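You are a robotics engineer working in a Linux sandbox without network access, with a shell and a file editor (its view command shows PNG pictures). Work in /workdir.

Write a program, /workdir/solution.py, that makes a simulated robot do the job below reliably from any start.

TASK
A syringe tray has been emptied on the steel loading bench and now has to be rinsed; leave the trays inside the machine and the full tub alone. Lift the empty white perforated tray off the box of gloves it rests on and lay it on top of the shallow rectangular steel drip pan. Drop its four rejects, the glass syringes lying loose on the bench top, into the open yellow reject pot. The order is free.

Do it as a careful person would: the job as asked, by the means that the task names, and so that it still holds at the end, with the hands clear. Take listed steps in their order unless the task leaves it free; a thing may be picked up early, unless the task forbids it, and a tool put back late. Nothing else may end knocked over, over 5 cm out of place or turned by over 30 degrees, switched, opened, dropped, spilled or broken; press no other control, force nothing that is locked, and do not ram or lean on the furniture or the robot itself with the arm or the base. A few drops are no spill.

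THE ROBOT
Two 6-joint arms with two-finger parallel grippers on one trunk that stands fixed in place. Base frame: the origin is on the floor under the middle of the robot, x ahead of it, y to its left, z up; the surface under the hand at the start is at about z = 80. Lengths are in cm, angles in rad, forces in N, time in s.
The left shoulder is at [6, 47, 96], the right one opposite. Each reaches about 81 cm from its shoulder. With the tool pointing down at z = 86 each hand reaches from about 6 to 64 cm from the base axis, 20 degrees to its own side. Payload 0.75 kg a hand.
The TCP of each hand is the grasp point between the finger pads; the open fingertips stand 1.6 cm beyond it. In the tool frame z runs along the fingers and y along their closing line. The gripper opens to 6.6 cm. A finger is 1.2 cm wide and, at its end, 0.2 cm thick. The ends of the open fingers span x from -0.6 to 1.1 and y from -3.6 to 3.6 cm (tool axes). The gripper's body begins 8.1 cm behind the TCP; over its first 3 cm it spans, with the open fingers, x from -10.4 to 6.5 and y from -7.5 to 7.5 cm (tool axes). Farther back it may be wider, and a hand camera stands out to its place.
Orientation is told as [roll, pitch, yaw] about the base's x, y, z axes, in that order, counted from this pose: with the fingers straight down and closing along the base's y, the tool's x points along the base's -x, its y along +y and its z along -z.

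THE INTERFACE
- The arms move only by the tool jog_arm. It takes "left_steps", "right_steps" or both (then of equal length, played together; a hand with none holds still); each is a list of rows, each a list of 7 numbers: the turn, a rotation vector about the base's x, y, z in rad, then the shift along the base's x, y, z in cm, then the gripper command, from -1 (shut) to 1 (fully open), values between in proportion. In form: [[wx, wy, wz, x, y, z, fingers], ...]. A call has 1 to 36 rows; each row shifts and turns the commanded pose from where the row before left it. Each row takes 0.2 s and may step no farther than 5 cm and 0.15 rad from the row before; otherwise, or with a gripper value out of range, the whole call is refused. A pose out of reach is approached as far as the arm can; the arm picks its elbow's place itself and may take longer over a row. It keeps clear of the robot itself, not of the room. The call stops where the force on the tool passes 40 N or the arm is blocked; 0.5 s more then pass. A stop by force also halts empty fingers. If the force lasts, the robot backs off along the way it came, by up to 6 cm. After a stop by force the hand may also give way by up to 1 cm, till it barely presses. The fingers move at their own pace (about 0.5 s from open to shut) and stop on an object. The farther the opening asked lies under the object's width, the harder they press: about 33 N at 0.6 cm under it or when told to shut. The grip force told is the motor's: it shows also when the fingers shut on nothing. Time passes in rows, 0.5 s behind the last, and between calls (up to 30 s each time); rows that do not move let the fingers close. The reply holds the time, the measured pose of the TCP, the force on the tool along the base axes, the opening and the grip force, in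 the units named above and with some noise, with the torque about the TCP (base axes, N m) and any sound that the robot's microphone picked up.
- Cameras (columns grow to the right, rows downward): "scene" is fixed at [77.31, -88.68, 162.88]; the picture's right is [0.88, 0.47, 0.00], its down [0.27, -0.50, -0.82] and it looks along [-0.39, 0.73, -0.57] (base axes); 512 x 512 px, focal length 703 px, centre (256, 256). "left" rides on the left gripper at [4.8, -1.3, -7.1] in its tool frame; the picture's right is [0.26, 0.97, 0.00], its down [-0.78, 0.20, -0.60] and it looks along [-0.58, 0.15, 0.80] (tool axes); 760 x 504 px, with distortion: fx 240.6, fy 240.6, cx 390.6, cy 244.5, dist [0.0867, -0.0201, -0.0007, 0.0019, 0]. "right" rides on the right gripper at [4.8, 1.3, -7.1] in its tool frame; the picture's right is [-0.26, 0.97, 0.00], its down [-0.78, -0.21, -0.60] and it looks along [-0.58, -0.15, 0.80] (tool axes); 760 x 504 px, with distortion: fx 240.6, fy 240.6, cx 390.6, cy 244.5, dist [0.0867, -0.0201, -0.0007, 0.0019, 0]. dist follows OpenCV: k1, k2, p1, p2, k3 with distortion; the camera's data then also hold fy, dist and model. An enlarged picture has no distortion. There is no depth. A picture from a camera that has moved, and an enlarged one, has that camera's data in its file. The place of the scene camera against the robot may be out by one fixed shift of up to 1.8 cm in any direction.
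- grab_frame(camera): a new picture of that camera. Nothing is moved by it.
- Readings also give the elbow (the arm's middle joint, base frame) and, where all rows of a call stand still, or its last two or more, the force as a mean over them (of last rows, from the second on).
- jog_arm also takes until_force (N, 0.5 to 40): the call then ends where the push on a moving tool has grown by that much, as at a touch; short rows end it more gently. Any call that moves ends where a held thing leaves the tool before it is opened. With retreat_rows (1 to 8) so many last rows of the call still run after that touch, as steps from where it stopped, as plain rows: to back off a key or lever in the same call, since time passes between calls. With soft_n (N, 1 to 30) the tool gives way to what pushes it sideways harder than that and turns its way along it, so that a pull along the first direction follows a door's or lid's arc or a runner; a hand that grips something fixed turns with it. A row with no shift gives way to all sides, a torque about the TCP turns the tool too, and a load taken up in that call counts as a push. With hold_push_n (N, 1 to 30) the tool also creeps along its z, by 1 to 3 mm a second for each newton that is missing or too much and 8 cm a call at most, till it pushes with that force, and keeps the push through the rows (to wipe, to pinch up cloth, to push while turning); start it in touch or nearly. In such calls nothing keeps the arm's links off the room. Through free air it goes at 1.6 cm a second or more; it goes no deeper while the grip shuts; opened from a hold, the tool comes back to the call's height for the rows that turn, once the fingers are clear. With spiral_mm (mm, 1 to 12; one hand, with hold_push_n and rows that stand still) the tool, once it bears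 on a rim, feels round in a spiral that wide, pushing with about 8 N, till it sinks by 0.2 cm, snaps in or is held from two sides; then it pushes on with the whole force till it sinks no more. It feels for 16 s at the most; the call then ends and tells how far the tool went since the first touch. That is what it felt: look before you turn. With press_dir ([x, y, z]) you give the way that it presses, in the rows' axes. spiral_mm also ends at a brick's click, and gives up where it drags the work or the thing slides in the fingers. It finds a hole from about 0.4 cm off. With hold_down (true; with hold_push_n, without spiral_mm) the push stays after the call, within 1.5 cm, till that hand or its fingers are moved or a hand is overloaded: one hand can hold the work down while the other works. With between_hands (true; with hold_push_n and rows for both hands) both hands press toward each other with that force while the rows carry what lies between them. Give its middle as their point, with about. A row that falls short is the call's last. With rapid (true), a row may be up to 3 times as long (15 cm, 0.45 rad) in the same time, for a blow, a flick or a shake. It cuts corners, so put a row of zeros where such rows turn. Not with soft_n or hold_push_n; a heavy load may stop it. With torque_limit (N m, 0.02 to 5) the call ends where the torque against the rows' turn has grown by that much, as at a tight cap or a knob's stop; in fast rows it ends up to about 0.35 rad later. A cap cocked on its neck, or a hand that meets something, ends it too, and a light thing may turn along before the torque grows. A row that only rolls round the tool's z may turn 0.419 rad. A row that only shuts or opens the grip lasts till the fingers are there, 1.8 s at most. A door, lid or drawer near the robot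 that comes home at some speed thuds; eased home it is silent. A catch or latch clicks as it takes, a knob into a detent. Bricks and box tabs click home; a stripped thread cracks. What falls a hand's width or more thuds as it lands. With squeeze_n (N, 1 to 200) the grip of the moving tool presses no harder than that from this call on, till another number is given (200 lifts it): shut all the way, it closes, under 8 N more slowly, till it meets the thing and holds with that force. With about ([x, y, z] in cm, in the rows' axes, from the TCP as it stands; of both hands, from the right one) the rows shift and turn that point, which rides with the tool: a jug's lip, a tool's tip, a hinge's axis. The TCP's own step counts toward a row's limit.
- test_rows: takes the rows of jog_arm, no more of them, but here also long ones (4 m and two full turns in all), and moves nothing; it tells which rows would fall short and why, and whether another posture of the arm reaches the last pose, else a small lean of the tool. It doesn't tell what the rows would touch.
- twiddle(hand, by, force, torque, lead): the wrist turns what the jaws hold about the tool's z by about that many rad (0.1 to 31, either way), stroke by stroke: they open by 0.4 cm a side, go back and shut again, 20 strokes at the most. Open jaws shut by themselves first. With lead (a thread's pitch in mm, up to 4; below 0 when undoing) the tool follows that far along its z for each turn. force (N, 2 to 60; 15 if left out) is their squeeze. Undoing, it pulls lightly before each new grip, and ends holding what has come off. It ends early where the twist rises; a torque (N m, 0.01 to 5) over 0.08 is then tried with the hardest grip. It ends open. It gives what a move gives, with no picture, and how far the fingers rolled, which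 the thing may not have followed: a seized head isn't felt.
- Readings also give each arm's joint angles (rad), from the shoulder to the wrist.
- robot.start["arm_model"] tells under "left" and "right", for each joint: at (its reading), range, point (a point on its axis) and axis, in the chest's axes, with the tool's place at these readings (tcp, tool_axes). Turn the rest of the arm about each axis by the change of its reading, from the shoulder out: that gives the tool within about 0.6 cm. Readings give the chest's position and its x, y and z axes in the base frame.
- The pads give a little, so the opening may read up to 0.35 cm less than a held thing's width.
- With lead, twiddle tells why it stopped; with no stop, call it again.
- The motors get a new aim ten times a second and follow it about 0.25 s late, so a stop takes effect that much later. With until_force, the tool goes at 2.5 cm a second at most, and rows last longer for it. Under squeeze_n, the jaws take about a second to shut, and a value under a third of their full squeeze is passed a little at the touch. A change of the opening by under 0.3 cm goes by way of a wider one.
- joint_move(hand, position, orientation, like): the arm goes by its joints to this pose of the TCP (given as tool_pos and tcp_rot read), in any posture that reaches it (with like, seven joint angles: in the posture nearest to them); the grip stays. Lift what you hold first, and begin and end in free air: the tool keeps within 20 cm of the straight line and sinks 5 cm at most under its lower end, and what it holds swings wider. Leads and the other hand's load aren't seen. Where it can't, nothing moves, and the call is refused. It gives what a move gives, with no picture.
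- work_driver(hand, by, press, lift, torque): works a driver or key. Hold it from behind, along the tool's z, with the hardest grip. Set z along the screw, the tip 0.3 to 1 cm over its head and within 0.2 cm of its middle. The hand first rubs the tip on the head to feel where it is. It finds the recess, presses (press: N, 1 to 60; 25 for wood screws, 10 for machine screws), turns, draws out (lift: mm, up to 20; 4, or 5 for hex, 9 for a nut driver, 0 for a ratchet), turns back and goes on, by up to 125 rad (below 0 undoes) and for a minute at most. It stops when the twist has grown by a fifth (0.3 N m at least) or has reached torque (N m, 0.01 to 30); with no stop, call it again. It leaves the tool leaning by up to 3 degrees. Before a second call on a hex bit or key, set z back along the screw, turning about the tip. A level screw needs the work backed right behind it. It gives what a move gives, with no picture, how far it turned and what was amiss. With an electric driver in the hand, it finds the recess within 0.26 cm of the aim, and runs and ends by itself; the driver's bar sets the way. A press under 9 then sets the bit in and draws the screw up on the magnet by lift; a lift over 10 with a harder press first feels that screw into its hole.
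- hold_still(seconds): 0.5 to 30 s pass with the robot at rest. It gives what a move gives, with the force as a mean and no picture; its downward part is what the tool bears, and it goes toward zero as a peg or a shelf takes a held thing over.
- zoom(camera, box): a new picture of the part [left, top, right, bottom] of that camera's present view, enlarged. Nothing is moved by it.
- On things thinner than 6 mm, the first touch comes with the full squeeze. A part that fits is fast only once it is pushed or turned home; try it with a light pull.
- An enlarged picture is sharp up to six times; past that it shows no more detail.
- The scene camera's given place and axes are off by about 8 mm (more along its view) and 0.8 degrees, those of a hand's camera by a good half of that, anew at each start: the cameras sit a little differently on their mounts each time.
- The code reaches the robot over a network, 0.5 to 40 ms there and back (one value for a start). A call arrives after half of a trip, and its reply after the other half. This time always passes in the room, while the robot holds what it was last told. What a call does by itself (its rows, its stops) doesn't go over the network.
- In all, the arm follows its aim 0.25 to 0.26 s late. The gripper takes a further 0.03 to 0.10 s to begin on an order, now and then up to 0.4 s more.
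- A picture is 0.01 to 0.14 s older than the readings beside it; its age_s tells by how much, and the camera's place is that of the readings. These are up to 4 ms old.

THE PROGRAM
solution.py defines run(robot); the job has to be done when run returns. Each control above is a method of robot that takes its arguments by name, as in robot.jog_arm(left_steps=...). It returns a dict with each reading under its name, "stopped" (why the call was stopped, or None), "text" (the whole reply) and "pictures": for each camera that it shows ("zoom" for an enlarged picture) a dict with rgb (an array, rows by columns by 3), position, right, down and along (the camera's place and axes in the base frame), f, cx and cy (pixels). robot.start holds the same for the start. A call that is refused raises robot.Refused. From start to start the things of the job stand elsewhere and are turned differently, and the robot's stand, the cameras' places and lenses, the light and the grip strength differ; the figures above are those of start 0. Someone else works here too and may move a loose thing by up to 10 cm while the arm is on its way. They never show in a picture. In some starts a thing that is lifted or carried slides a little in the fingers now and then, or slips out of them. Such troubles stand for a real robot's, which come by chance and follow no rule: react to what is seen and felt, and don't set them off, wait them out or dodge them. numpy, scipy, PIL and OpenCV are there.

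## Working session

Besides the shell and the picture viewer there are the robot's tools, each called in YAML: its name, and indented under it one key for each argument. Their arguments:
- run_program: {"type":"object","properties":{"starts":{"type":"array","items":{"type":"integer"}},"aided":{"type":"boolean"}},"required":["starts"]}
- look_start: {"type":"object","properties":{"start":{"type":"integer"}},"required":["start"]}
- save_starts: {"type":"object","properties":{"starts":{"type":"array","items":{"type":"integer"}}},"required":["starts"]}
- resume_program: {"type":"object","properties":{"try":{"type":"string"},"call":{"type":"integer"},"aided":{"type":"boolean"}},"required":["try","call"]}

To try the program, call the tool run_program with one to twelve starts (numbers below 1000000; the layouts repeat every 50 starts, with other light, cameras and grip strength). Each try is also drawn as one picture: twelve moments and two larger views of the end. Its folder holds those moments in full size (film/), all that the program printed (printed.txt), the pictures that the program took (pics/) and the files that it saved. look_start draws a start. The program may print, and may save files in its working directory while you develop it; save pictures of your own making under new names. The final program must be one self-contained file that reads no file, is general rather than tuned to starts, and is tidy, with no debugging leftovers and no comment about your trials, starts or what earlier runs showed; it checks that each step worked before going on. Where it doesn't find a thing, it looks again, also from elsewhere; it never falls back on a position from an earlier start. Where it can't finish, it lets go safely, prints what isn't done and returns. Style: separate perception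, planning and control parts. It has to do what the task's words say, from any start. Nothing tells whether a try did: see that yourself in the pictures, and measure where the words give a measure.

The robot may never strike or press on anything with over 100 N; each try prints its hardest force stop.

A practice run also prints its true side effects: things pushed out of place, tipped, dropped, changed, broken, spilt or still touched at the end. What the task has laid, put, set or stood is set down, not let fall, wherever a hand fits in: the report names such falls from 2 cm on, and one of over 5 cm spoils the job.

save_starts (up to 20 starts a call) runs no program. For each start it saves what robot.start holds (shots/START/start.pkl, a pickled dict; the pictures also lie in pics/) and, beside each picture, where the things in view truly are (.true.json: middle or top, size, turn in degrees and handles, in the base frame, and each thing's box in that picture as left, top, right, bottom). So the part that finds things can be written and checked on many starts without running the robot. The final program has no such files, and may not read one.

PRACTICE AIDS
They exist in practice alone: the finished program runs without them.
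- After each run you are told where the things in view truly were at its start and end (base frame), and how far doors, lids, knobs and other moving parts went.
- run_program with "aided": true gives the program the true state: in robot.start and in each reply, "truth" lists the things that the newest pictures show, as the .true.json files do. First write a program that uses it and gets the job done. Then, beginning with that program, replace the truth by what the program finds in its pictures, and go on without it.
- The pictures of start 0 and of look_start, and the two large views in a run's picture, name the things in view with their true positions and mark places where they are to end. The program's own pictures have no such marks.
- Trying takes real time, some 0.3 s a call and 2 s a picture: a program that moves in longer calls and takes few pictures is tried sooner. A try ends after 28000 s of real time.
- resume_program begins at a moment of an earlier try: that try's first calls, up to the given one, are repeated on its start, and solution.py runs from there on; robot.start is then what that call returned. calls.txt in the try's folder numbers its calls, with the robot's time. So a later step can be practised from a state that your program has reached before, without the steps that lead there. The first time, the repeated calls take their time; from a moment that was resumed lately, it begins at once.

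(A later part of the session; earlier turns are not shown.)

run_program:
  starts: [6,1022,1023,1024,1025,1026,1027,1028,1029,1030,1031,1032]

```text
start 6: the program ran to its end; ended at 337 s after 204 calls; force stops 5, the hardest at 47 N; side effects: tray bench was dropped, not set down; picture: runs/017_start6/film.png
truly, at the start (base frame, cm): empty syringe tray middle [57.0, 18.0, 87.5], turned -90.0 degrees; steel drip pan middle [54.5, -14.6, 81.4], turned 100.0 degrees; sound sample syringe middle [30.9, -8.0, 80.5], turned -90.0 degrees; reject pot middle [32.3, 14.0, 85.9], turned -160.0 degrees; sound sample syringe middle [30.9, -13.0, 80.5], turned -90.0 degrees; sound sample syringe middle [30.9, -18.0, 80.5], turned -90.0 degrees; cracked sample syringe middle [30.9, -23.0, 80.5], turned -90.0 degrees; tip cap middle [27.5, -18.0, 80.4], turned -90.0 degrees; tip cap middle [27.5, -23.0, 80.4], turned -90.0 degrees; tip cap middle [27.5, -13.0, 80.4], turned -90.0 degrees; tip cap middle [27.5, -8.0, 80.4], turned -90.0 degrees; magnifying glass middle [56.5, 64.5, 80.9], turned -85.0 degrees; sponge middle [56.0, 45.0, 81.6]; batch card middle [68.0, 67.0, 80.0], turned -86.0 degrees; wiping cloth middle [62.8, 86.8, 80.1]
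truly, at the end (base frame, cm): empty syringe tray middle [56.3, 30.3, 85.4], turned -82.0 degrees; steel drip pan middle [54.5, -14.6, 81.4], turned 100.0 degrees; reject pot middle [32.3, 14.0, 85.9], turned -159.0 degrees; magnifying glass middle [56.5, 64.5, 80.9], turned -85.0 degrees; sponge middle [55.9, 46.3, 81.6]
truly, parts that move: right bench drawer slides from 0 (shut) to 340 (open) mm: 0 at the start, 0 to 0 on the way, 0 at the end; left bench drawer slides from 0 (shut) to 340 (open) mm: 0 at the start, 0 to 0 on the way, 0 at the end; tare button slides from 0 (shut) to 2 (open) mm: -0 at the start, -0 to -0 on the way, -0 at the end
Setback: the right arm was held up: stopped in row 1 (right hand): the held thing left the tool; the commanded pose is now the measured one
Setback: the tray is not between the fingers
Setback: the left arm was held up: stopped in row 5 (left hand): the force on the tool passed its limit at 46 N (the readings are from after the stop); the commanded pose is now the measured one
Setback: the left arm was held up: stopped in row 5 (left hand): the force on the tool passed its limit at 40 N (the readings are from after the stop); the commanded pose is now the measured one
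Setback: the left arm was held up: stopped in row 5 (left hand): the force on the tool passed its limit at 40 N (the readings are from after the stop); the commanded pose is now the measured one
Setback: the left arm was held up: stopped in row 5 (left hand): the force on the tool passed its limit at 40 N (the readings are from after the stop); the commanded pose is now the measured one
Setback: the left arm was held up: stopped in row 6 (left hand): the force on the tool passed its limit at 47 N (the readings are from after the stop); the commanded pose is now the measured one
Not done: the tray does not lie on the drip pan.

start 1022: the program ran to its end; ended at 542 s after 302 calls; force stops 0; side effects: reject pot was pushed out of place; picture: runs/017_start1022/film.png
truly, at the start (base frame, cm): empty syringe tray middle [52.0, 23.0, 87.5], turned -90.0 degrees; steel drip pan middle [45.8, -13.2, 81.4], turned 147.0 degrees; sound sample syringe middle [25.9, -3.0, 80.5], turned -90.0 degrees; reject pot middle [33.3, 8.0, 85.9], turned -93.0 degrees; sound sample syringe middle [25.9, -8.0, 80.5], turned -90.0 degrees; sound sample syringe middle [25.9, -13.0, 80.5], turned -90.0 degrees; cracked sample syringe middle [25.9, -18.0, 80.5], turned -90.0 degrees; tip cap middle [22.5, -18.0, 80.4], turned -90.0 degrees; tip cap middle [22.5, -13.0, 80.4], turned -90.0 degrees; tip cap middle [22.5, -3.0, 80.4], turned -90.0 degrees; tip cap middle [22.5, -8.0, 80.4], turned -90.0 degrees; box of nitrile gloves middle [52.0, 23.0, 83.3], turned 0.0 degrees
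truly, at the end (base frame, cm): empty syringe tray middle [49.2, 19.9, 87.4], turned -80.0 degrees; steel drip pan middle [47.5, -15.2, 81.4], turned 146.0 degrees; reject pot middle [23.0, 4.2, 85.9], turned -96.0 degrees; sponge middle [51.0, 50.0, 81.6]; magnifying glass middle [51.5, 69.5, 80.9], turned -85.0 degrees; batch card middle [63.0, 72.0, 80.0], turned -86.0 degrees; tare button middle [69.4, 39.2, 81.9], slid to -0.0 (shut 0.0, open 0.2); box of nitrile gloves middle [52.0, 22.9, 83.3], turned 1.0 degrees; ink pad middle [78.5, 69.0, 80.8], turned -90.0 degrees
truly, parts that move: right bench drawer slides from 0 (shut) to 340 (open) mm: 0 at the start, 0 to 0 on the way, 0 at the end; tare button slides from 0 (shut) to 2 (open) mm: -0 at the start, -0 to -0 on the way, -0 at the end
Setback: the pan is nowhere to be seen
Setback: the pan is nowhere to be seen
Setback: the pan is nowhere to be seen
Setback: the pan is nowhere to be seen
Setback: the pan is nowhere to be seen
Setback: the pan is nowhere to be seen
Setback: the pan is nowhere to be seen
Not done: the tray does not lie on the drip pan.

start 1023: the program ran to its end; ended at 292 s after 190 calls; force stops 0; side effects: none; picture: runs/017_start1023/film.png
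truly, at the start (base frame, cm): empty syringe tray middle [52.0, 23.0, 87.5], turned -90.0 degrees; steel drip pan middle [42.3, -10.5, 81.4], turned 177.0 degrees; sound sample syringe middle [25.9, -3.0, 80.5], turned -90.0 degrees; reject pot middle [26.9, 13.2, 85.9], turned 140.0 degrees; sound sample syringe middle [25.9, -8.0, 80.5], turned -90.0 degrees; sound sample syringe middle [25.9, -13.0, 80.5], turned -90.0 degrees; cracked sample syringe middle [25.9, -18.0, 80.5], turned -90.0 degrees; tip cap middle [22.5, -13.0, 80.4], turned -90.0 degrees; tip cap middle [22.5, -8.0, 80.4], turned -90.0 degrees; tip cap middle [22.5, -18.0, 80.4], turned -90.0 degrees; tip cap middle [22.5, -3.0, 80.4], turned -90.0 degrees; magnifying glass middle [51.5, 69.5, 80.9], turned -85.0 degrees; sponge middle [51.0, 50.0, 81.6]; batch card middle [63.0, 72.0, 80.0], turned -86.0 degrees; wiping cloth middle [57.8, 91.8, 80.1]
truly, at the end (base frame, cm): empty syringe tray middle [42.3, -10.0, 83.7], turned -65.0 degrees; steel drip pan middle [42.3, -10.5, 81.4], turned 177.0 degrees; reject pot middle [26.9, 13.3, 85.9], turned 140.0 degrees; sponge middle [51.0, 50.0, 81.6]
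truly, parts that move: right bench drawer slides from 0 (shut) to 340 (open) mm: 0 at the start, 0 to 0 on the way, 0 at the end; left bench drawer slides from 0 (shut) to 340 (open) mm: 0 at the start, 0 to 0 on the way, 0 at the end; tare button slides from 0 (shut) to 2 (open) mm: -0 at the start, -0 to -0 on the way, -0 at the end
Done.

start 1024: the program ran to its end; ended at 321 s after 205 calls; force stops 1, the hardest at 51 N; side effects: none; picture: runs/017_start1024/film.png
truly, at the start (base frame, cm): empty syringe tray middle [52.0, 23.0, 87.5], turned -90.0 degrees; steel drip pan middle [53.8, -8.7, 81.4], turned 95.0 degrees; sound sample syringe middle [25.9, -3.0, 80.5], turned -90.0 degrees; reject pot middle [30.0, 11.1, 85.9], turned 65.0 degrees; sound sample syringe middle [25.9, -8.0, 80.5], turned -90.0 degrees; sound sample syringe middle [25.9, -13.0, 80.5], turned -90.0 degrees; cracked sample syringe middle [25.9, -18.0, 80.5], turned -90.0 degrees; tip cap middle [22.5, -13.0, 80.4], turned -90.0 degrees; tip cap middle [22.5, -8.0, 80.4], turned -90.0 degrees; tip cap middle [22.5, -18.0, 80.4], turned -90.0 degrees; tip cap middle [22.5, -3.0, 80.4], turned -90.0 degrees; magnifying glass middle [51.5, 69.5, 80.9], turned -85.0 degrees; sponge middle [51.0, 50.0, 81.6]; batch card middle [63.0, 72.0, 80.0], turned -86.0 degrees; wiping cloth middle [57.8, 91.8, 80.1]
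truly, at the end (base frame, cm): empty syringe tray middle [52.8, -9.2, 83.7], turned -106.0 degrees; steel drip pan middle [53.8, -8.7, 81.4], turned 95.0 degrees; reject pot middle [30.1, 11.2, 85.9], turned 65.0 degrees; magnifying glass middle [51.5, 69.5, 80.9], turned -85.0 degrees
truly, parts that move: tare button slides from 0 (shut) to 2 (open) mm: -0 at the start, -0 to -0 on the way, -0 at the end; right bench drawer slides from 0 (shut) to 340 (open) mm: 0 at the start, 0 to 0 on the way, 0 at the end; left bench drawer slides from 0 (shut) to 340 (open) mm: 0 at the start, 0 to 0 on the way, 0 at the end
Setback: the right arm was held up: stopped in row 6 (right hand): the force on the tool passed its limit at 51 N (the readings are from after the stop); the commanded pose is now the measured one
Done.

start 1025: the program ran to its end; ended at 328 s after 228 calls; force stops 2, the hardest at 40 N; side effects: none; picture: runs/017_start1025/film.png
truly, at the start (base frame, cm): empty syringe tray middle [57.0, 23.0, 87.5], turned -90.0 degrees; steel drip pan middle [58.2, -15.4, 81.4], turned 47.0 degrees; sound sample syringe middle [30.9, -3.0, 80.5], turned -90.0 degrees; reject pot middle [36.3, 13.1, 85.9], turned -3.0 degrees; sound sample syringe middle [30.9, -8.0, 80.5], turned -90.0 degrees; sound sample syringe middle [30.9, -13.0, 80.5], turned -90.0 degrees; cracked sample syringe middle [30.9, -18.0, 80.5], turned -90.0 degrees; tip cap middle [27.5, -18.0, 80.4], turned -90.0 degrees; tip cap middle [27.5, -13.0, 80.4], turned -90.0 degrees; tip cap middle [27.5, -8.0, 80.4], turned -90.0 degrees; tip cap middle [27.5, -3.0, 80.4], turned -90.0 degrees; magnifying glass middle [56.5, 69.5, 80.9], turned -85.0 degrees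; sponge middle [56.0, 50.0, 81.6]; batch card middle [68.0, 72.0, 80.0], turned -86.0 degrees; right bench drawer middle [42.8, -19.8, 67.3], slid to 0.0 (shut 0.0, open 34.0)
truly, at the end (base frame, cm): empty syringe tray middle [58.2, -15.7, 83.7], turned -91.0 degrees; steel drip pan middle [58.2, -15.4, 81.4], turned 47.0 degrees; reject pot middle [36.3, 13.2, 85.9], turned -3.0 degrees; sponge middle [56.0, 50.0, 81.6]; magnifying glass middle [56.5, 69.5, 80.9], turned -85.0 degrees
truly, parts that move: right bench drawer slides from 0 (shut) to 340 (open) mm: 0 at the start, 0 to 0 on the way, 0 at the end; tare button slides from 0 (shut) to 2 (open) mm: -0 at the start, -0 to -0 on the way, -0 at the end
Setback: the right arm was held up: stopped in row 3 (right hand): the force on the tool passed its limit at 40 N (the readings are from after the stop); the commanded pose is now the measured one
Setback: the right arm was held up: stopped in row 2 (right hand): the force on the tool passed its limit at 40 N (the readings are from after the stop); the commanded pose is now the measured one
Setback: the fingers missed the tray
Done.

start 1026: the program ran to its end; ended at 343 s after 212 calls; force stops 0; side effects: none; picture: runs/017_start1026/film.png
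truly, at the start (base frame, cm): empty syringe tray middle [52.0, 23.0, 87.5], turned -90.0 degrees; steel drip pan middle [55.1, -17.6, 81.4], turned -24.0 degrees; sound sample syringe middle [25.9, -3.0, 80.5], turned -90.0 degrees; reject pot middle [30.9, 10.4, 85.9], turned -66.0 degrees; sound sample syringe middle [25.9, -8.0, 80.5], turned -90.0 degrees; sound sample syringe middle [25.9, -13.0, 80.5], turned -90.0 degrees; cracked sample syringe middle [25.9, -18.0, 80.5], turned -90.0 degrees; tip cap middle [22.5, -18.0, 80.4], turned -90.0 degrees; tip cap middle [22.5, -13.0, 80.4], turned -90.0 degrees; tip cap middle [22.5, -3.0, 80.4], turned -90.0 degrees; tip cap middle [22.5, -8.0, 80.4], turned -90.0 degrees; box of nitrile gloves middle [52.0, 23.0, 83.3], turned 0.0 degrees
truly, at the end (base frame, cm): empty syringe tray middle [55.3, -17.2, 83.7], turned -91.0 degrees; steel drip pan middle [55.1, -17.6, 81.4], turned -24.0 degrees; reject pot middle [30.9, 10.4, 85.9], turned -66.0 degrees; sponge middle [51.0, 50.0, 81.6]
truly, parts that move: right bench drawer slides from 0 (shut) to 340 (open) mm: 0 at the start, 0 to 0 on the way, 0 at the end; tare button slides from 0 (shut) to 2 (open) mm: -0 at the start, -0 to -0 on the way, -0 at the end
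Setback: the syringe is not where it was seen
Setback: the syringe is not where it was seen
Done.

start 1027: the program ran to its end; ended at 569 s after 315 calls; force stops 0; side effects: none; picture: runs/017_start1027/film.png
truly, at the start (base frame, cm): empty syringe tray middle [57.0, 28.0, 87.5], turned -90.0 degrees; steel drip pan middle [60.9, -14.3, 81.4], turned -72.0 degrees; sound sample syringe middle [30.9, 2.0, 80.5], turned -90.0 degrees; reject pot middle [37.4, 11.3, 85.9], turned 99.0 degrees; sound sample syringe middle [30.9, -3.0, 80.5], turned -90.0 degrees; sound sample syringe middle [30.9, -8.0, 80.5], turned -90.0 degrees; cracked sample syringe middle [30.9, -13.0, 80.5], turned -90.0 degrees; tip cap middle [27.5, -8.0, 80.4], turned -90.0 degrees; tip cap middle [27.5, -13.0, 80.4], turned -90.0 degrees; tip cap middle [27.5, -3.0, 80.4], turned -90.0 degrees; tip cap middle [27.5, 2.0, 80.4], turned -90.0 degrees; magnifying glass middle [56.5, 74.5, 80.9], turned -85.0 degrees; sponge middle [56.0, 55.0, 81.6]; left bench drawer middle [42.9, 74.0, 67.3], slid to 0.0 (shut 0.0, open 34.0)
truly, at the end (base frame, cm): empty syringe tray middle [57.0, 28.1, 87.5], turned -90.0 degrees; steel drip pan middle [60.9, -14.3, 81.4], turned -72.0 degrees; reject pot middle [37.4, 11.4, 85.9], turned 99.0 degrees; sponge middle [56.0, 55.0, 81.6]
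truly, parts that move: left bench drawer slides from 0 (shut) to 340 (open) mm: 0 at the start, 0 to 0 on the way, 0 at the end; right bench drawer slides from 0 (shut) to 340 (open) mm: 0 at the start, 0 to 0 on the way, 0 at the end; tare button slides from 0 (shut) to 2 (open) mm: -0 at the start, -0 to -0 on the way, -0 at the end
Setback: the pan is nowhere to be seen
Setback: the pan is nowhere to be seen
Setback: the pan is nowhere to be seen
Setback: the pan is nowhere to be seen
Setback: the pan is nowhere to be seen
Setback: the pan is nowhere to be seen
Setback: the pan is nowhere to be seen
Not done: the tray does not lie on the drip pan.

start 1028: the program ran to its end; ended at 299 s after 202 calls; force stops 0; side effects: none; picture: runs/017_start1028/film.png
truly, at the start (base frame, cm): empty syringe tray middle [52.0, 23.0, 87.5], turned -90.0 degrees; steel drip pan middle [55.7, 1.5, 81.4], turned 62.0 degrees; sound sample syringe middle [25.9, -3.0, 80.5], turned -90.0 degrees; reject pot middle [32.2, 11.0, 85.9], turned 142.0 degrees; sound sample syringe middle [25.9, -8.0, 80.5], turned -90.0 degrees; sound sample syringe middle [25.9, -13.0, 80.5], turned -90.0 degrees; cracked sample syringe middle [25.9, -18.0, 80.5], turned -90.0 degrees; tip cap middle [22.5, -8.0, 80.4], turned -90.0 degrees; tip cap middle [22.5, -13.0, 80.4], turned -90.0 degrees; tip cap middle [22.5, -3.0, 80.4], turned -90.0 degrees; tip cap middle [22.5, -18.0, 80.4], turned -90.0 degrees; magnifying glass middle [51.5, 69.5, 80.9], turned -85.0 degrees; sponge middle [51.0, 50.0, 81.6]; batch card middle [63.0, 72.0, 80.0], turned -86.0 degrees; wiping cloth middle [57.8, 91.8, 80.1]
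truly, at the end (base frame, cm): empty syringe tray middle [54.9, 0.6, 83.7], turned -90.0 degrees; steel drip pan middle [55.7, 1.5, 81.4], turned 62.0 degrees; reject pot middle [32.2, 11.0, 85.9], turned 142.0 degrees
truly, parts that move: tare button slides from 0 (shut) to 2 (open) mm: -0 at the start, -0 to -0 on the way, -0 at the end; right bench drawer slides from 0 (shut) to 340 (open) mm: 0 at the start, 0 to 0 on the way, 0 at the end
Done.

start 1029: the program ran to its end; ended at 289 s after 187 calls; force stops 0; side effects: none; picture: runs/017_start1029/film.png
truly, at the start (base frame, cm): empty syringe tray middle [52.0, 18.0, 87.5], turned -90.0 degrees; steel drip pan middle [59.3, -0.9, 81.4], turned 96.0 degrees; sound sample syringe middle [25.9, -8.0, 80.5], turned -90.0 degrees; reject pot middle [30.3, 9.0, 85.9], turned 155.0 degrees; sound sample syringe middle [25.9, -13.0, 80.5], turned -90.0 degrees; sound sample syringe middle [25.9, -18.0, 80.5], turned -90.0 degrees; cracked sample syringe middle [25.9, -23.0, 80.5], turned -90.0 degrees; tip cap middle [22.5, -18.0, 80.4], turned -90.0 degrees; tip cap middle [22.5, -13.0, 80.4], turned -90.0 degrees; tip cap middle [22.5, -23.0, 80.4], turned -90.0 degrees; tip cap middle [22.5, -8.0, 80.4], turned -90.0 degrees; magnifying glass middle [51.5, 64.5, 80.9], turned -85.0 degrees; sponge middle [51.0, 45.0, 81.6]; batch card middle [63.0, 67.0, 80.0], turned -86.0 degrees; wiping cloth middle [57.8, 86.8, 80.1]
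truly, at the end (base frame, cm): empty syringe tray middle [58.9, -1.9, 83.7], turned -98.0 degrees; steel drip pan middle [59.3, -0.9, 81.4], turned 96.0 degrees; reject pot middle [30.3, 9.0, 85.9], turned 155.0 degrees
truly, parts that move: right bench drawer slides from 0 (shut) to 340 (open) mm: 0 at the start, 0 to 0 on the way, 0 at the end; tare button slides from 0 (shut) to 2 (open) mm: -0 at the start, -0 to -0 on the way, -0 at the end
Done.

start 1030: the program ran to its end; ended at 282 s after 186 calls; force stops 0; side effects: none; picture: runs/017_start1030/film.png
truly, at the start (base frame, cm): empty syringe tray middle [52.0, 23.0, 87.5], turned -90.0 degrees; steel drip pan middle [49.7, -4.0, 81.4], turned 61.0 degrees; sound sample syringe middle [25.9, -3.0, 80.5], turned -90.0 degrees; reject pot middle [30.5, 18.0, 85.9], turned -13.0 degrees; sound sample syringe middle [25.9, -8.0, 80.5], turned -90.0 degrees; sound sample syringe middle [25.9, -13.0, 80.5], turned -90.0 degrees; cracked sample syringe middle [25.9, -18.0, 80.5], turned -90.0 degrees; tip cap middle [22.5, -13.0, 80.4], turned -90.0 degrees; tip cap middle [22.5, -8.0, 80.4], turned -90.0 degrees; tip cap middle [22.5, -18.0, 80.4], turned -90.0 degrees; tip cap middle [22.5, -3.0, 80.4], turned -90.0 degrees; magnifying glass middle [51.5, 69.5, 80.9], turned -85.0 degrees; sponge middle [51.0, 50.0, 81.6]; batch card middle [63.0, 72.0, 80.0], turned -86.0 degrees; wiping cloth middle [57.8, 91.8, 80.1]
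truly, at the end (base frame, cm): empty syringe tray middle [49.8, -4.4, 83.7], turned -85.0 degrees; steel drip pan middle [49.7, -4.0, 81.4], turned 61.0 degrees; reject pot middle [30.5, 18.1, 85.9], turned -13.0 degrees
truly, parts that move: tare button slides from 0 (shut) to 2 (open) mm: -0 at the start, -0 to -0 on the way, -0 at the end; right bench drawer slides from 0 (shut) to 340 (open) mm: 0 at the start, 0 to 0 on the way, 0 at the end
Done.

start 1031: the program ran to its end; ended at 356 s after 218 calls; force stops 0; side effects: none; picture: runs/017_start1031/film.png
truly, at the start (base frame, cm): empty syringe tray middle [57.0, 23.0, 87.5], turned -90.0 degrees; steel drip pan middle [63.7, -13.4, 81.4], turned -4.0 degrees; sound sample syringe middle [30.9, -3.0, 80.5], turned -90.0 degrees; reject pot middle [33.6, 20.5, 85.9], turned -99.0 degrees; sound sample syringe middle [30.9, -8.0, 80.5], turned -90.0 degrees; sound sample syringe middle [30.9, -13.0, 80.5], turned -90.0 degrees; cracked sample syringe middle [30.9, -18.0, 80.5], turned -90.0 degrees; tip cap middle [27.5, -18.0, 80.4], turned -90.0 degrees; tip cap middle [27.5, -13.0, 80.4], turned -90.0 degrees; tip cap middle [27.5, -8.0, 80.4], turned -90.0 degrees; magnifying glass middle [56.5, 69.5, 80.9], turned -85.0 degrees; tip cap middle [27.5, -3.0, 80.4], turned -90.0 degrees; sponge middle [56.0, 50.0, 81.6]
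truly, at the end (base frame, cm): empty syringe tray middle [62.5, -12.4, 83.7], turned -66.0 degrees; steel drip pan middle [63.7, -13.4, 81.4], turned -4.0 degrees; reject pot middle [33.6, 20.5, 85.9], turned -99.0 degrees
truly, parts that move: right bench drawer slides from 0 (shut) to 340 (open) mm: 0 at the start, 0 to 0 on the way, 0 at the end; left bench drawer slides from 0 (shut) to 340 (open) mm: 0 at the start, 0 to 0 on the way, 0 at the end; tare button slides from 0 (shut) to 2 (open) mm: -0 at the start, -0 to -0 on the way, -0 at the end
Setback: the syringe is not where it was seen
Setback: the syringe is not where it was seen
Setback: the syringe is not where it was seen
Done.

start 1032: the program ran to its end; ended at 582 s after 301 calls; force stops 0; side effects: none; picture: runs/017_start1032/film.png
truly, at the start (base frame, cm): empty syringe tray middle [52.0, 23.0, 87.5], turned -90.0 degrees; steel drip pan middle [46.8, -14.6, 81.4], turned 78.0 degrees; sound sample syringe middle [25.9, -3.0, 80.5], turned -90.0 degrees; reject pot middle [31.9, 19.3, 85.9], turned 37.0 degrees; sound sample syringe middle [25.9, -8.0, 80.5], turned -90.0 degrees; sound sample syringe middle [25.9, -13.0, 80.5], turned -90.0 degrees; cracked sample syringe middle [25.9, -18.0, 80.5], turned -90.0 degrees; tip cap middle [22.5, -18.0, 80.4], turned -90.0 degrees; tip cap middle [22.5, -13.0, 80.4], turned -90.0 degrees; tip cap middle [22.5, -8.0, 80.4], turned -90.0 degrees; magnifying glass middle [51.5, 69.5, 80.9], turned -85.0 degrees; sponge middle [51.0, 50.0, 81.6]; batch card middle [63.0, 72.0, 80.0], turned -86.0 degrees; wiping cloth middle [57.8, 91.8, 80.1]
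truly, at the end (base frame, cm): empty syringe tray middle [47.6, -14.3, 83.7], turned -73.0 degrees; steel drip pan middle [46.8, -14.6, 81.4], turned 78.0 degrees; reject pot middle [31.9, 19.2, 85.9], turned 37.0 degrees; glass syringe middle [75.5, -45.6, 85.4], turned -90.0 degrees; glass syringe middle [75.5, -43.6, 85.4], turned -90.0 degrees; glass syringe middle [76.6, -46.6, 85.4], turned -90.0 degrees; glass syringe middle [76.6, -44.6, 85.4], turned -90.0 degrees; glass syringe middle [75.5, -41.5, 85.4], turned -90.0 degrees; glass syringe middle [76.6, -42.5, 85.4], turned -90.0 degrees; glass syringe middle [75.5, -39.5, 85.4], turned -90.0 degrees; glass syringe middle [78.9, -46.6, 85.4], turned -90.0 degrees; glass syringe middle [75.5, -37.5, 85.4], turned -90.0 degrees; glass syringe middle [77.8, -41.5, 85.4], turned -90.0 degrees; glass syringe middle [76.6, -38.5, 85.4], turned -90.0 degrees; glass syringe middle [78.9, -42.5, 85.4], turned -90.0 degrees; glass syringe middle [77.8, -39.5, 85.4], turned -90.0 degrees
truly, parts that move: tare button slides from 0 (shut) to 2 (open) mm: -0 at the start, -0 to -0 on the way, -0 at the end; right bench drawer slides from 0 (shut) to 340 (open) mm: 0 at the start, 0 to 0 on the way, 0 at the end
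Setback: the left hand's camera does not see the pot
Setback: the left hand's camera does not see the pot
Setback: the left hand's camera does not see the pot
Done.
```

```bash
cd /workdir/runs/017_start6; awk '/tray plan/{f=1} f' log.txt | cut -c1-260 | head -60;  ls pics/*.png | awk -F/ '{print $2}' | tail -50 | tr '\n' ' '
```

```text
   tray plan right
   r t=194.5 n=0 joint_move p=[ 46.42 -59.5  124.27] w=6.59 gf=0.0 F=[0. 0. 6.] q=[-0.3  -0.4   2.2  -0.01 -0.49  0.  ] 
   r t=199.9 n=24  p=[41.89  1.62 94.13] w=6.59 gf=0.0 F=[ -7. -12.   4.] q=[ 0.98  0.5   1.84  0.29 -0.55  1.35] 
      scene tray (array([55.69, 17.43, 88.49]), array([-0. , -0. , -0.5]))
      pot (array([30.87, 13.82, 91.7 ]), array([0., 0., 0.]))
      hand tray (array([60.04, 16.26, 86.03]), array([ 1. ,  4.5, -3.1]))
      err [-4.25  0.48  1.32] [-0.99 -4.46  2.62]
   r t=202.8 n=8  p=[45.96  2.28 86.37] w=6.59 gf=0.1 F=[-8. -9.  8.] q=[ 0.92  0.74  1.69  0.19 -0.62  1.51] 
   r t=203.7 n=2  p=[46.45  1.94 86.48] w=6.59 gf=0.1 F=[-4. -4.  6.] q=[ 0.91  0.74  1.69  0.16 -0.62  1.53] 
   r t=205.2 n=5  p=[49.12  5.02 85.88] w=6.59 gf=0.0 F=[-11. -13.   6.] q=[ 0.91  0.85  1.48  0.2  -0.52  1.5 ] 
   r t=206.6 n=4  p=[51.16  7.11 86.16] w=6.59 gf=0.0 F=[-12. -14.   5.] q=[ 0.9   0.92  1.31  0.22 -0.41  1.46] 
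   r t=208.4 n=4 {'squeeze_n': 200} p=[51.52  7.37 87.36] w=2.15 gf=32.9 F=[2. 3. 4.] q=[ 0.9   0.91  1.3   0.21 -0.43  1.46] 
      scene tray (array([55.84, 17.6 , 88.61]), array([-1.6,  0. , -0.5]))
      tip [ 1.07  0.61 -0.02] 1.1695279645452468
   r t=210.0 n=3  p=[51.35  7.28 86.62] w=6.6 gf=0.1 F=[2. 1. 2.] q=[ 0.9   0.92  1.3   0.2  -0.41  1.47] 
   r t=211.1 n=3  p=[50.56  6.07 84.98] w=6.6 gf=0.0 F=[14. 15. -3.] q=[ 0.9   0.91  1.37  0.22 -0.45  1.46] 
   r t=212.3 n=3  p=[49.81  6.37 84.98] w=6.6 gf=0.1 F=[12. 12. -8.] q=[ 0.92  0.9   1.38  0.25 -0.45  1.44] 
   r t=213.4 n=3  p=[49.73  6.54 85.31] w=6.6 gf=0.0 F=[ 2.  5. -9.] q=[ 0.91  0.9   1.38  0.2  -0.45  1.48] 
   r t=214.3 n=2  p=[50.05  6.54 86.07] w=6.6 gf=0.0 F=[ 2.  3. -9.] q=[ 0.91  0.89  1.38  0.23 -0.45  1.46] 
   r t=215.9 n=4 {'squeeze_n': 200} p=[50.32  6.83 88.1 ] w=1.92 gf=32.3 F=[-3. -4. -3.] q=[ 0.91  0.86  1.37  0.22 -0.46  1.46] 
      scene tray (array([55.9 , 17.86, 88.88]), array([-3.8,  0.2, -0.9]))
      tip [-0.06 -0.33  0.02] -0.2875478889203204
   r t=219.4 n=13  p=[51.45  7.54 95.37] w=1.76 gf=33.1 F=[ -1.  -0. -11.] q=[ 0.9   0.79  1.32  0.21 -0.46  1.47] 
      scene tray (array([56.98, 18.78, 95.29]), array([-7.1,  2.5, -0.4]))
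      err [-2.96  1.74  0.54] [-6.31 -4.26  2.54] tip [-0.66 -0.93  0.15]
   r t=221.7 n=6  p=[ 50.88   6.47 103.98] w=0.0 gf=25.1 F=[14. 16. -4.] q=[ 0.9   0.66  1.37  0.21 -0.52  1.52] 
   r t=222.4 n=3  p=[ 50.75   6.53 103.93] w=0.0 gf=25.2 F=[-5. -5. -0.] q=[ 0.9   0.66  1.37  0.21 -0.52  1.52] ['stopped in row 1 (right hand): the held thing left the tool; the commanded pose is now the measured one']
Setback: the right arm was held up: stopped in row 1 (right hand): the held thing left the tool; the commanded pose is now the measured one
   r t=223.9 n=3  p=[ 50.76   6.53 103.87] w=6.63 gf=0.1 F=[-4. -2. -2.] q=[ 0.9   0.66  1.37  0.2  -0.52  1.52] 
Setback: the tray is not between the fingers
   r t=230.0 n=27  p=[ 47.09 -59.64 125.59] w=6.63 gf=0.0 F=[12. -3.  2.] q=[-0.33 -0.39  2.14 -0.16 -0.43  0.15] 
      tray (array([55.1 , 30.07, 86.29]), array([-19.7,   1.5,   7.3]))
      pan (array([ 53.13, -14.9 ,  82.8 ]), array([ 0.,  0., 10.]))
      pot (array([30.87, 13.82, 91.7 ]), array([0., 0., 0.]))
      pinch left 4.0 11.3 True
   tray plan left
   l t=235.4 n=0 joint_move p=[ 46.48  59.37 124.11] w=6.62 gf=0.1 F=[-4. -1.  4.] q=[-0.3  -0.4   2.2  -0.02 -0.49  0.02] 
   l t=243.1 n=35  p=[39.54 45.14 88.17] w=6.62 gf=0.1 F=[3. 0. 5.] q=[-0.54  0.36  2.54 -1.4  -1.29  2.06] 
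      scene tray (array([55.09, 30.07, 86.29]), array([-19.8,   1.4,   7.3]))
      pot (array([30.88, 13.8 , 91.7 ]), array([0., 0., 0.]))
      hand tray (array([57.46, 33.92, 87.21]), array([-23.6,   2.6,  13.3]))
      err [-1.19 -2.18 -0.71] [ 3.85 -1.98 -5.71]
   l t=245.2 n=6  p=[40.88 45.2  86.33] w=6.62 gf=0.2 F=[-3. -1.  4.] q=[-0.49  0.46  2.56 -1.2  -1.32  1.98] ['stops so far: 1, the hardest at 46 N', 'stopped in row 5 (left hand): the force on the tool passed its limit at 46 N (the readings are from after th
Setback: the left arm was held up: stopped in row 5 (left hand): the force on the tool passed its limit at 46 N (the readings are from after the stop); the commanded pose is now the measured one
   l t=252.8 n=35  p=[ 47.1  59.9 123. ] w=6.62 gf=0.0 F=[ 4.  3. -7.] q=[-0.31 -0.37  2.2  -0.04 -0.49  0.02] ['stops so far: 1, the hardest at 46 N']
      tray (array([55.1 , 30.07, 86.29]), array([-19.7,   1.5,   7.3]))
      pan (array([ 53.13, -14.9 ,  82.8 ]), array([ 0.,  0., 10.]))
      pot (array([30.87, 13.82, 91.7 ]), array([0., 0., 0.]))
      pinch left 4.0 11.3 True
   tray plan left
   l t=263.2 n=35  p=[39.16 44.9  89.64] w=6.62 gf=0.1 F=[5. 0. 7.] q=[-0.54  0.29  2.58 -1.37 -1.28  2.1 ] ['stops so far: 1, the hardest at 46 N']
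      scene tray (array([55.1 , 30.07, 86.29]), array([-19.8,   1.4,   7.3]))
      pot (array([30.87, 13.81, 91.7 ]), array([0., 0., 0.]))
      hand tray (array([57.33, 33.79, 87.28]), array([-23.8,   2.5,  13.1]))
      err [-1.15 -2.16 -0.72] [ 4.03 -1.84 -5.61]
   l t=265.7 n=6  p=[40.64 44.74 86.3 ] w=6.62 gf=0.1 F=[-2. -1.  4.] q=[-0.47  0.46  2.59 -1.14 -1.33  1.97] ['stops so far: 2, the hardest at 46 N', 'stopped in row 5 (left hand): the force on the tool passed its limit at 40 N (the readings are from after th
Setback: the left arm was held up: stopped in row 5 (left hand): the force on the tool passed its limit at 40 N (the readings are from after the stop); the commanded pose is now the measured one
   l t=273.1 n=34  p=[ 47.14  59.84 122.97] w=6.62 gf=0.1 F=[  2.   0. -10.] q=[-0.31 -0.37  2.2  -0.03 -0.48  0.01] ['stops so far: 2, the hardest at 46 N']
      tray (array([55.1 , 30.07, 86.29]), array([-19.7,   1.5,   7.3]))
      pan (array([ 53.13, -14.9 ,  82.8 ]), array([ 0.,  0., 10.]))
134_scene.png 137_zoom.png 142_right.png 143_scene.png 145_scene.png 146_zoom.png 147_scene.png 148_scene.png 151_zoom.png 152_scene.png 153_right.png 158_right.png 160_zoom.png 168_zoom.png 170_zoom.png 176_scene.png 177_zoom.png 178_scene.png 179_scene.png 182_zoom.png 183_scene.png 184_left.png 187_scene.png 188_zoom.png 189_scene.png 190_scene.png 192_zoom.png 193_scene.png 194_left.png 197_scene.png 198_zoom.png 199_scene.png 200_scene.png 202_zoom.png 203_scene.png 204_left.png 207_scene.png 208_zoom.png 209_scene.png 210_scene.png 212_zoom.png 213_scene.png 214_left.png 217_scene.png 218_zoom.png 219_scene.png 220_scene.png 222_zoom.png 223_scene.png 224_left.png 
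```

View /workdir/runs/017_start1022/film.png

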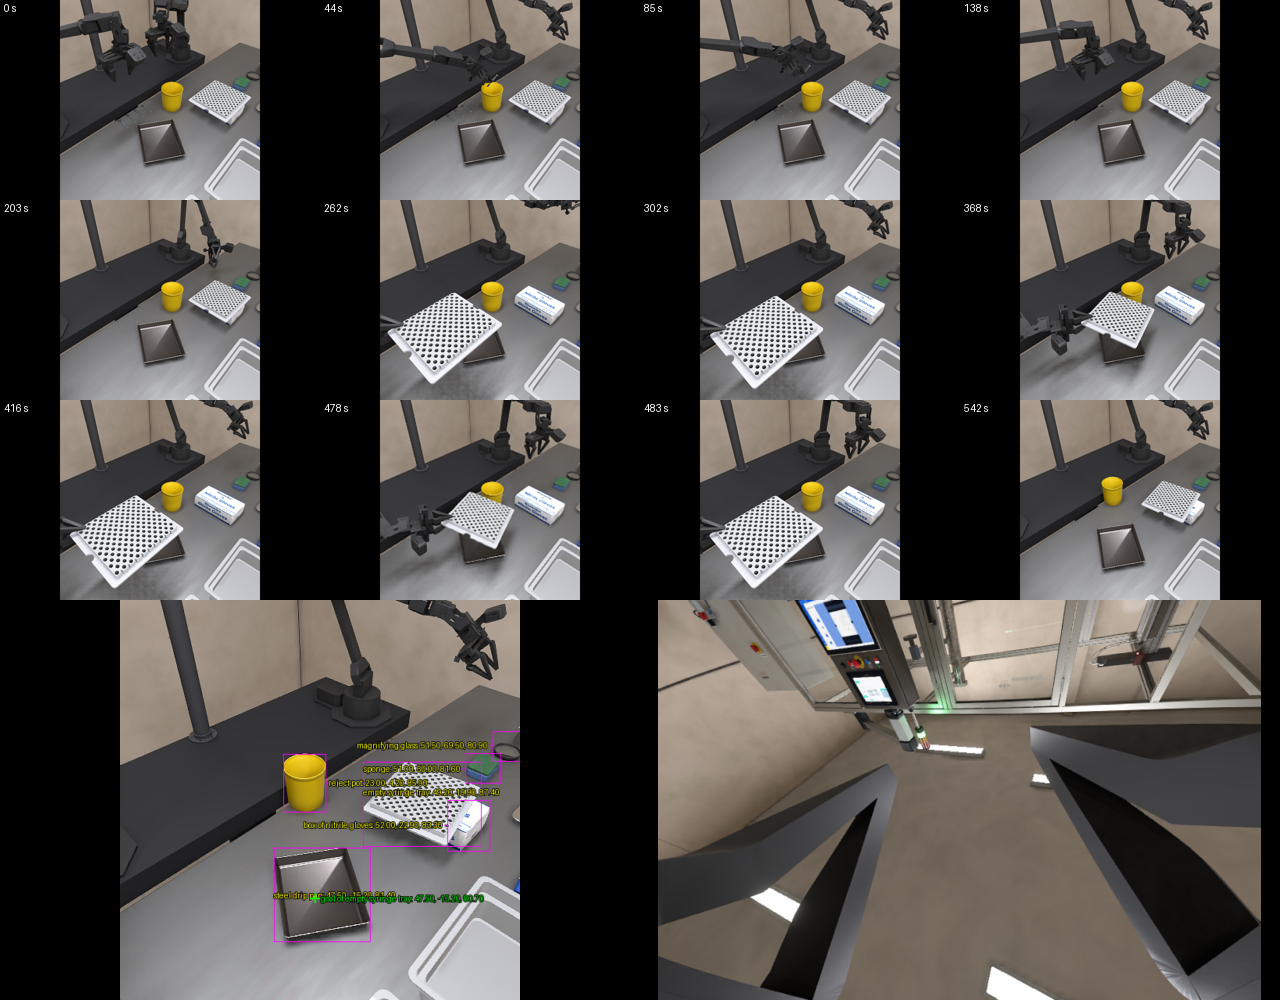

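```bash
cd /workdir/runs; for d in 017_start10*; do echo $d; awk '/tray plan/{f=1} f' $d/log.txt | grep -E "^      tip|err .* tip|pan under|Setback|tray plan" | sed -E 's/array//g; s/err \[[^]]*\]//' | cut -c1-110 | head -14; done
```

```text
017_start1022
   tray plan left
      tip [-0.64 -0.14 -0.  ] -0.30784612173940423
       [ 2.23 -0.41 -2.11] tip None
       [ 2.44 -0.39 -1.93] tip None
       [ 1.73 -0.38 -1.25] tip None
      tip [-0.66 -0.75 -0.02] -1.002295508556308
      tip [-0.44  0.84  0.01] 0.36169577200594505
       [-0.59  4.21 -1.07] tip [-0.72  0.44  0.01]
       [-1.44  2.44 -2.3 ] tip [-0.82  0.26  0.02]
      pan under tray None
      pan under tray None
       [-0.35  2.32 -2.14] tip [-0.7   0.43 -0.02]
Setback: the pan is nowhere to be seen
       [-0.67  2.43 -1.99] tip [-0.69  0.42 -0.01]
017_start1023
   tray plan left
      tip [ 0.14 -0.09 -0.  ] 0.15539077924278308
       [ 5.39 -2.28 -1.64] tip [-0.34  0.58  0.04]
       [ 5.38 -2.16 -1.22] tip [-0.36  0.58  0.  ]
       [ 5.23 -2.19 -1.32] tip [-0.36  0.49 -0.01]
      tip [ 0.21 -0.01  0.  ] 0.13275668824696146
       [ 1.74  2.14 -4.44] tip [-0.08 -0.34  0.01]
       [ 1.84 -0.02 -4.26] tip [ 0.08 -0.35  0.05]
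      pan under tray None
      pan under tray None
       [ 1.76 -1.22 -3.69] tip [0.61 2.77 0.01]
       [ 1.87 -0.15 -4.21] tip [ 0.07 -0.34  0.05]
       [ 1.01 -0.23 -4.86] tip [ 0.07 -0.35  0.07]
       [ 0.62 -0.34 -5.13] tip [ 0.06 -0.37  0.07]
017_start1024
   tray plan left
      tip [ 1.1   0.21 -0.  ] 0.5746710763539589
       [0.97 0.18 7.28] tip [0.27 0.71 0.04]
       [0.38 0.14 7.07] tip [ 0.28  0.72 -0.  ]
       [1.08 3.02 6.34] tip [0.31 0.63 0.  ]
      tip None None
       [ 0.77 23.53  0.78] tip None
       [ 9.88 21.17 -1.73] tip None
      pan under tray (([52.13, -8.97, 82.8 ]), ([0. , 0. , 4.9]))
       [ 9.82 21.14 -2.28] tip None
       [ 9.89 21.14 -1.73] tip None
       [ 9.88 21.24 -1.4 ] tip None
Setback: the right arm was held up: stopped in row 6 (right hand): the force on the tool passed its limit at 5
       [ 0.3   6.12 15.5 ] tip None
017_start1025
   tray plan left
      tip [-0.06 -0.19 -0.  ] 0.1031649876017731
       [4.39 3.99 2.35] tip [-0.65  0.48  0.09]
       [4.18 4.14 2.65] tip [-0.66  0.5   0.01]
       [4.63 4.18 1.82] tip [-0.69  0.48 -0.02]
Setback: the fingers missed the tray
       [4.42 4.53 0.88] tip [-0.67  0.47 -0.02]
       [4.42 4.56 0.67] tip [-0.68  0.41 -0.01]
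      tip [-0.48 -0.72  0.02] -0.8590586865645874
      tip [ 0.11 -0.09  0.  ] 0.0017487708274951438
       [-3.16  1.83  1.52] tip [-0.21 -0.41  0.01]
       [-3.6   2.25  0.78] tip [-0.2  -0.4   0.09]
      pan under tray None
      pan under tray (([ 57.64, -18.07,  82.8 ]), ([  0. ,   0. , 137.6]))
017_start1026
   tray plan left
      tip [ 0.07 -0.81 -0.02] 0.6542401490048025
      tip [-0.22  0.16  0.  ] -0.262015834838957
       [ 1.61  1.95 -0.61] tip [-0.77  0.67  0.06]
       [ 1.8   2.02 -0.44] tip [-0.77  0.68  0.  ]
       [ 1.63  1.87 -0.74] tip [-0.78  0.64 -0.02]
      tip [ 0.05 -0.03  0.  ] 0.010842379130453557
       [ 1.09  5.09 -0.07] tip [-0.25 -0.44  0.  ]
       [ 0.83  4.79 -1.12] tip [-0.23 -0.44  0.1 ]
      pan under tray None
      pan under tray None
       [ 1.04  4.81 -0.23] tip [ 0.76 -0.7  -0.  ]
       [ 0.81  4.81 -1.12] tip [-0.24 -0.43  0.1 ]
       [ 0.78  4.95 -1.02] tip [-0.24 -0.42  0.09]
017_start1027
   tray plan left
      tip [0.29 0.13 0.  ] 0.09007418883598728
       [ 4.83 -4.37 -4.42] tip [-0.23  0.6   0.02]
       [ 5.22 -4.24 -4.27] tip [-0.22  0.61  0.01]
       [ 4.34 -5.79 -2.71] tip [-0.22  0.52 -0.01]
      tip [0.73 0.41 0.04] 0.7781530533527381
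      tip [ 0.09 -0.18  0.01] -0.08124289615714991
       [-5.84 -0.96  2.07] tip [-0.19 -0.49  0.02]
       [-4.98 -0.01  8.03] tip [ 0.02 -0.04  0.  ]
      pan under tray None
      pan under tray (([ 59.91, -15.27,  82.8 ]), ([ 0. ,  0. , 23.5]))
       [-5.44  0.27  7.03] tip [ 0.01 -0.12 -0.  ]
Setback: the pan is nowhere to be seen
       [-5.48  0.27  6.98] tip [ 0.01 -0.12 -0.  ]
017_start1028
   tray plan left
      tip [ 1.06 -0.18 -0.  ] 0.836412104348585
      tip [-0.44  0.03  0.  ] -0.3181638696216068
       [0.27 1.5  2.94] tip [-0.91  0.55  0.13]
       [0.09 1.52 2.89] tip [-0.82  0.5   0.  ]
       [0.36 3.26 3.29] tip [-0.94  0.54  0.01]
      tip [0.12 0.54 0.01] 0.486333167125273
       [-1.27  0.47  1.95] tip [-0.21  0.17  0.01]
       [-1.37  0.49  1.75] tip [-0.24  0.17  0.  ]
      pan under tray None
      pan under tray (([55.17,  0.03, 82.8 ]), ([  0. ,   0. , 152.2]))
       [-1.83  1.6   1.66] tip [-0.16  0.04  0.01]
       [-1.43  0.46  1.69] tip [-0.23  0.19 -0.01]
       [-1.28  0.55  1.97] tip [-0.23  0.16  0.01]
017_start1029
   tray plan left
      tip [-0.09  0.23  0.  ] -0.23289880056122392
       [0.65 1.75 4.29] tip [-0.71  0.71  0.11]
       [0.42 1.78 4.13] tip [-0.63  0.69  0.01]
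       [-0.96  1.27  5.02] tip [-0.39  0.28 -0.02]
      tip None None
       [-5.34 13.83  3.5 ] tip None
       [-3.28 14.36  2.03] tip None
      pan under tray None
      pan under tray None
       [-5.65 17.61  3.96] tip None
       [-3.38 14.62  2.36] tip None
       [-2.62 15.12  2.84] tip None
       [-2.31 15.31  2.95] tip None
017_start1030
   tray plan left
      tip [ 1.13 -0.12 -0.  ] 0.8257446023008846
      tip [-0.54 -0.05 -0.  ] -0.3091576998600347
       [-2.3   5.11  0.44] tip [-0.95  0.43  0.1 ]
       [-2.23  5.51  0.3 ] tip [-0.97  0.4   0.  ]
       [-2.62  6.65  0.31] tip [-0.98  0.39  0.  ]
      tip [-0.05  0.42  0.  ] 0.28106494563840784
       [0.02 0.94 1.3 ] tip [-0.38  0.11  0.02]
       [-0.23  1.26  1.31] tip [-0.4   0.11  0.04]
      pan under tray None
      pan under tray (([48.28, -4.38, 82.8 ]), ([  0. ,   0. , 148.8]))
       [0.18 1.44 1.54] tip [-0.4   0.09  0.03]
       [0.27 1.58 1.5 ] tip [-0.37  0.09  0.04]
       [0.34 1.62 1.49] tip [-0.39  0.09  0.03]
017_start1031
   tray plan left
      tip [-0.04 -0.25 -0.  ] 0.16076200392721812
       [ 2.62  5.09 -2.63] tip [-0.32  0.82  0.12]
       [ 2.95  4.93 -2.92] tip [-0.34  0.86  0.  ]
       [0.85 4.85 1.89] tip [-0.75  0.32  0.13]
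      pan under tray (([ 63.64, -13.02,  82.8 ]), ([ 0. ,  0. , 86.2]))
       [1.07 4.55 0.95] tip [-0.69  0.46  0.15]
       [1.07 4.45 0.72] tip [-0.68  0.47  0.16]
       [0.82 4.04 0.8 ] tip [-0.68  0.48  0.15]
017_start1032
   tray plan left
      tip [-0.56 -0.16 -0.01] -0.2509985786257626
       [ 3.11  9.87 -2.9 ] tip [-1.03  0.31  0.2 ]
       [ 3.41  9.99 -2.95] tip [-1.09  0.4   0.02]
       [-0.8   6.8  -1.73] tip [-1.09  0.04  0.06]
      pan under tray (([ 49.08, -12.65,  82.8 ]), ([  0. ,   0. , 166.5]))
       [-0.67  7.15 -1.86] tip [-1.1  -0.01  0.19]
       [-0.68  7.42 -1.93] tip [-1.09 -0.    0.19]
       [-0.67  7.48 -2.06] tip [-1.09 -0.01  0.18]
```

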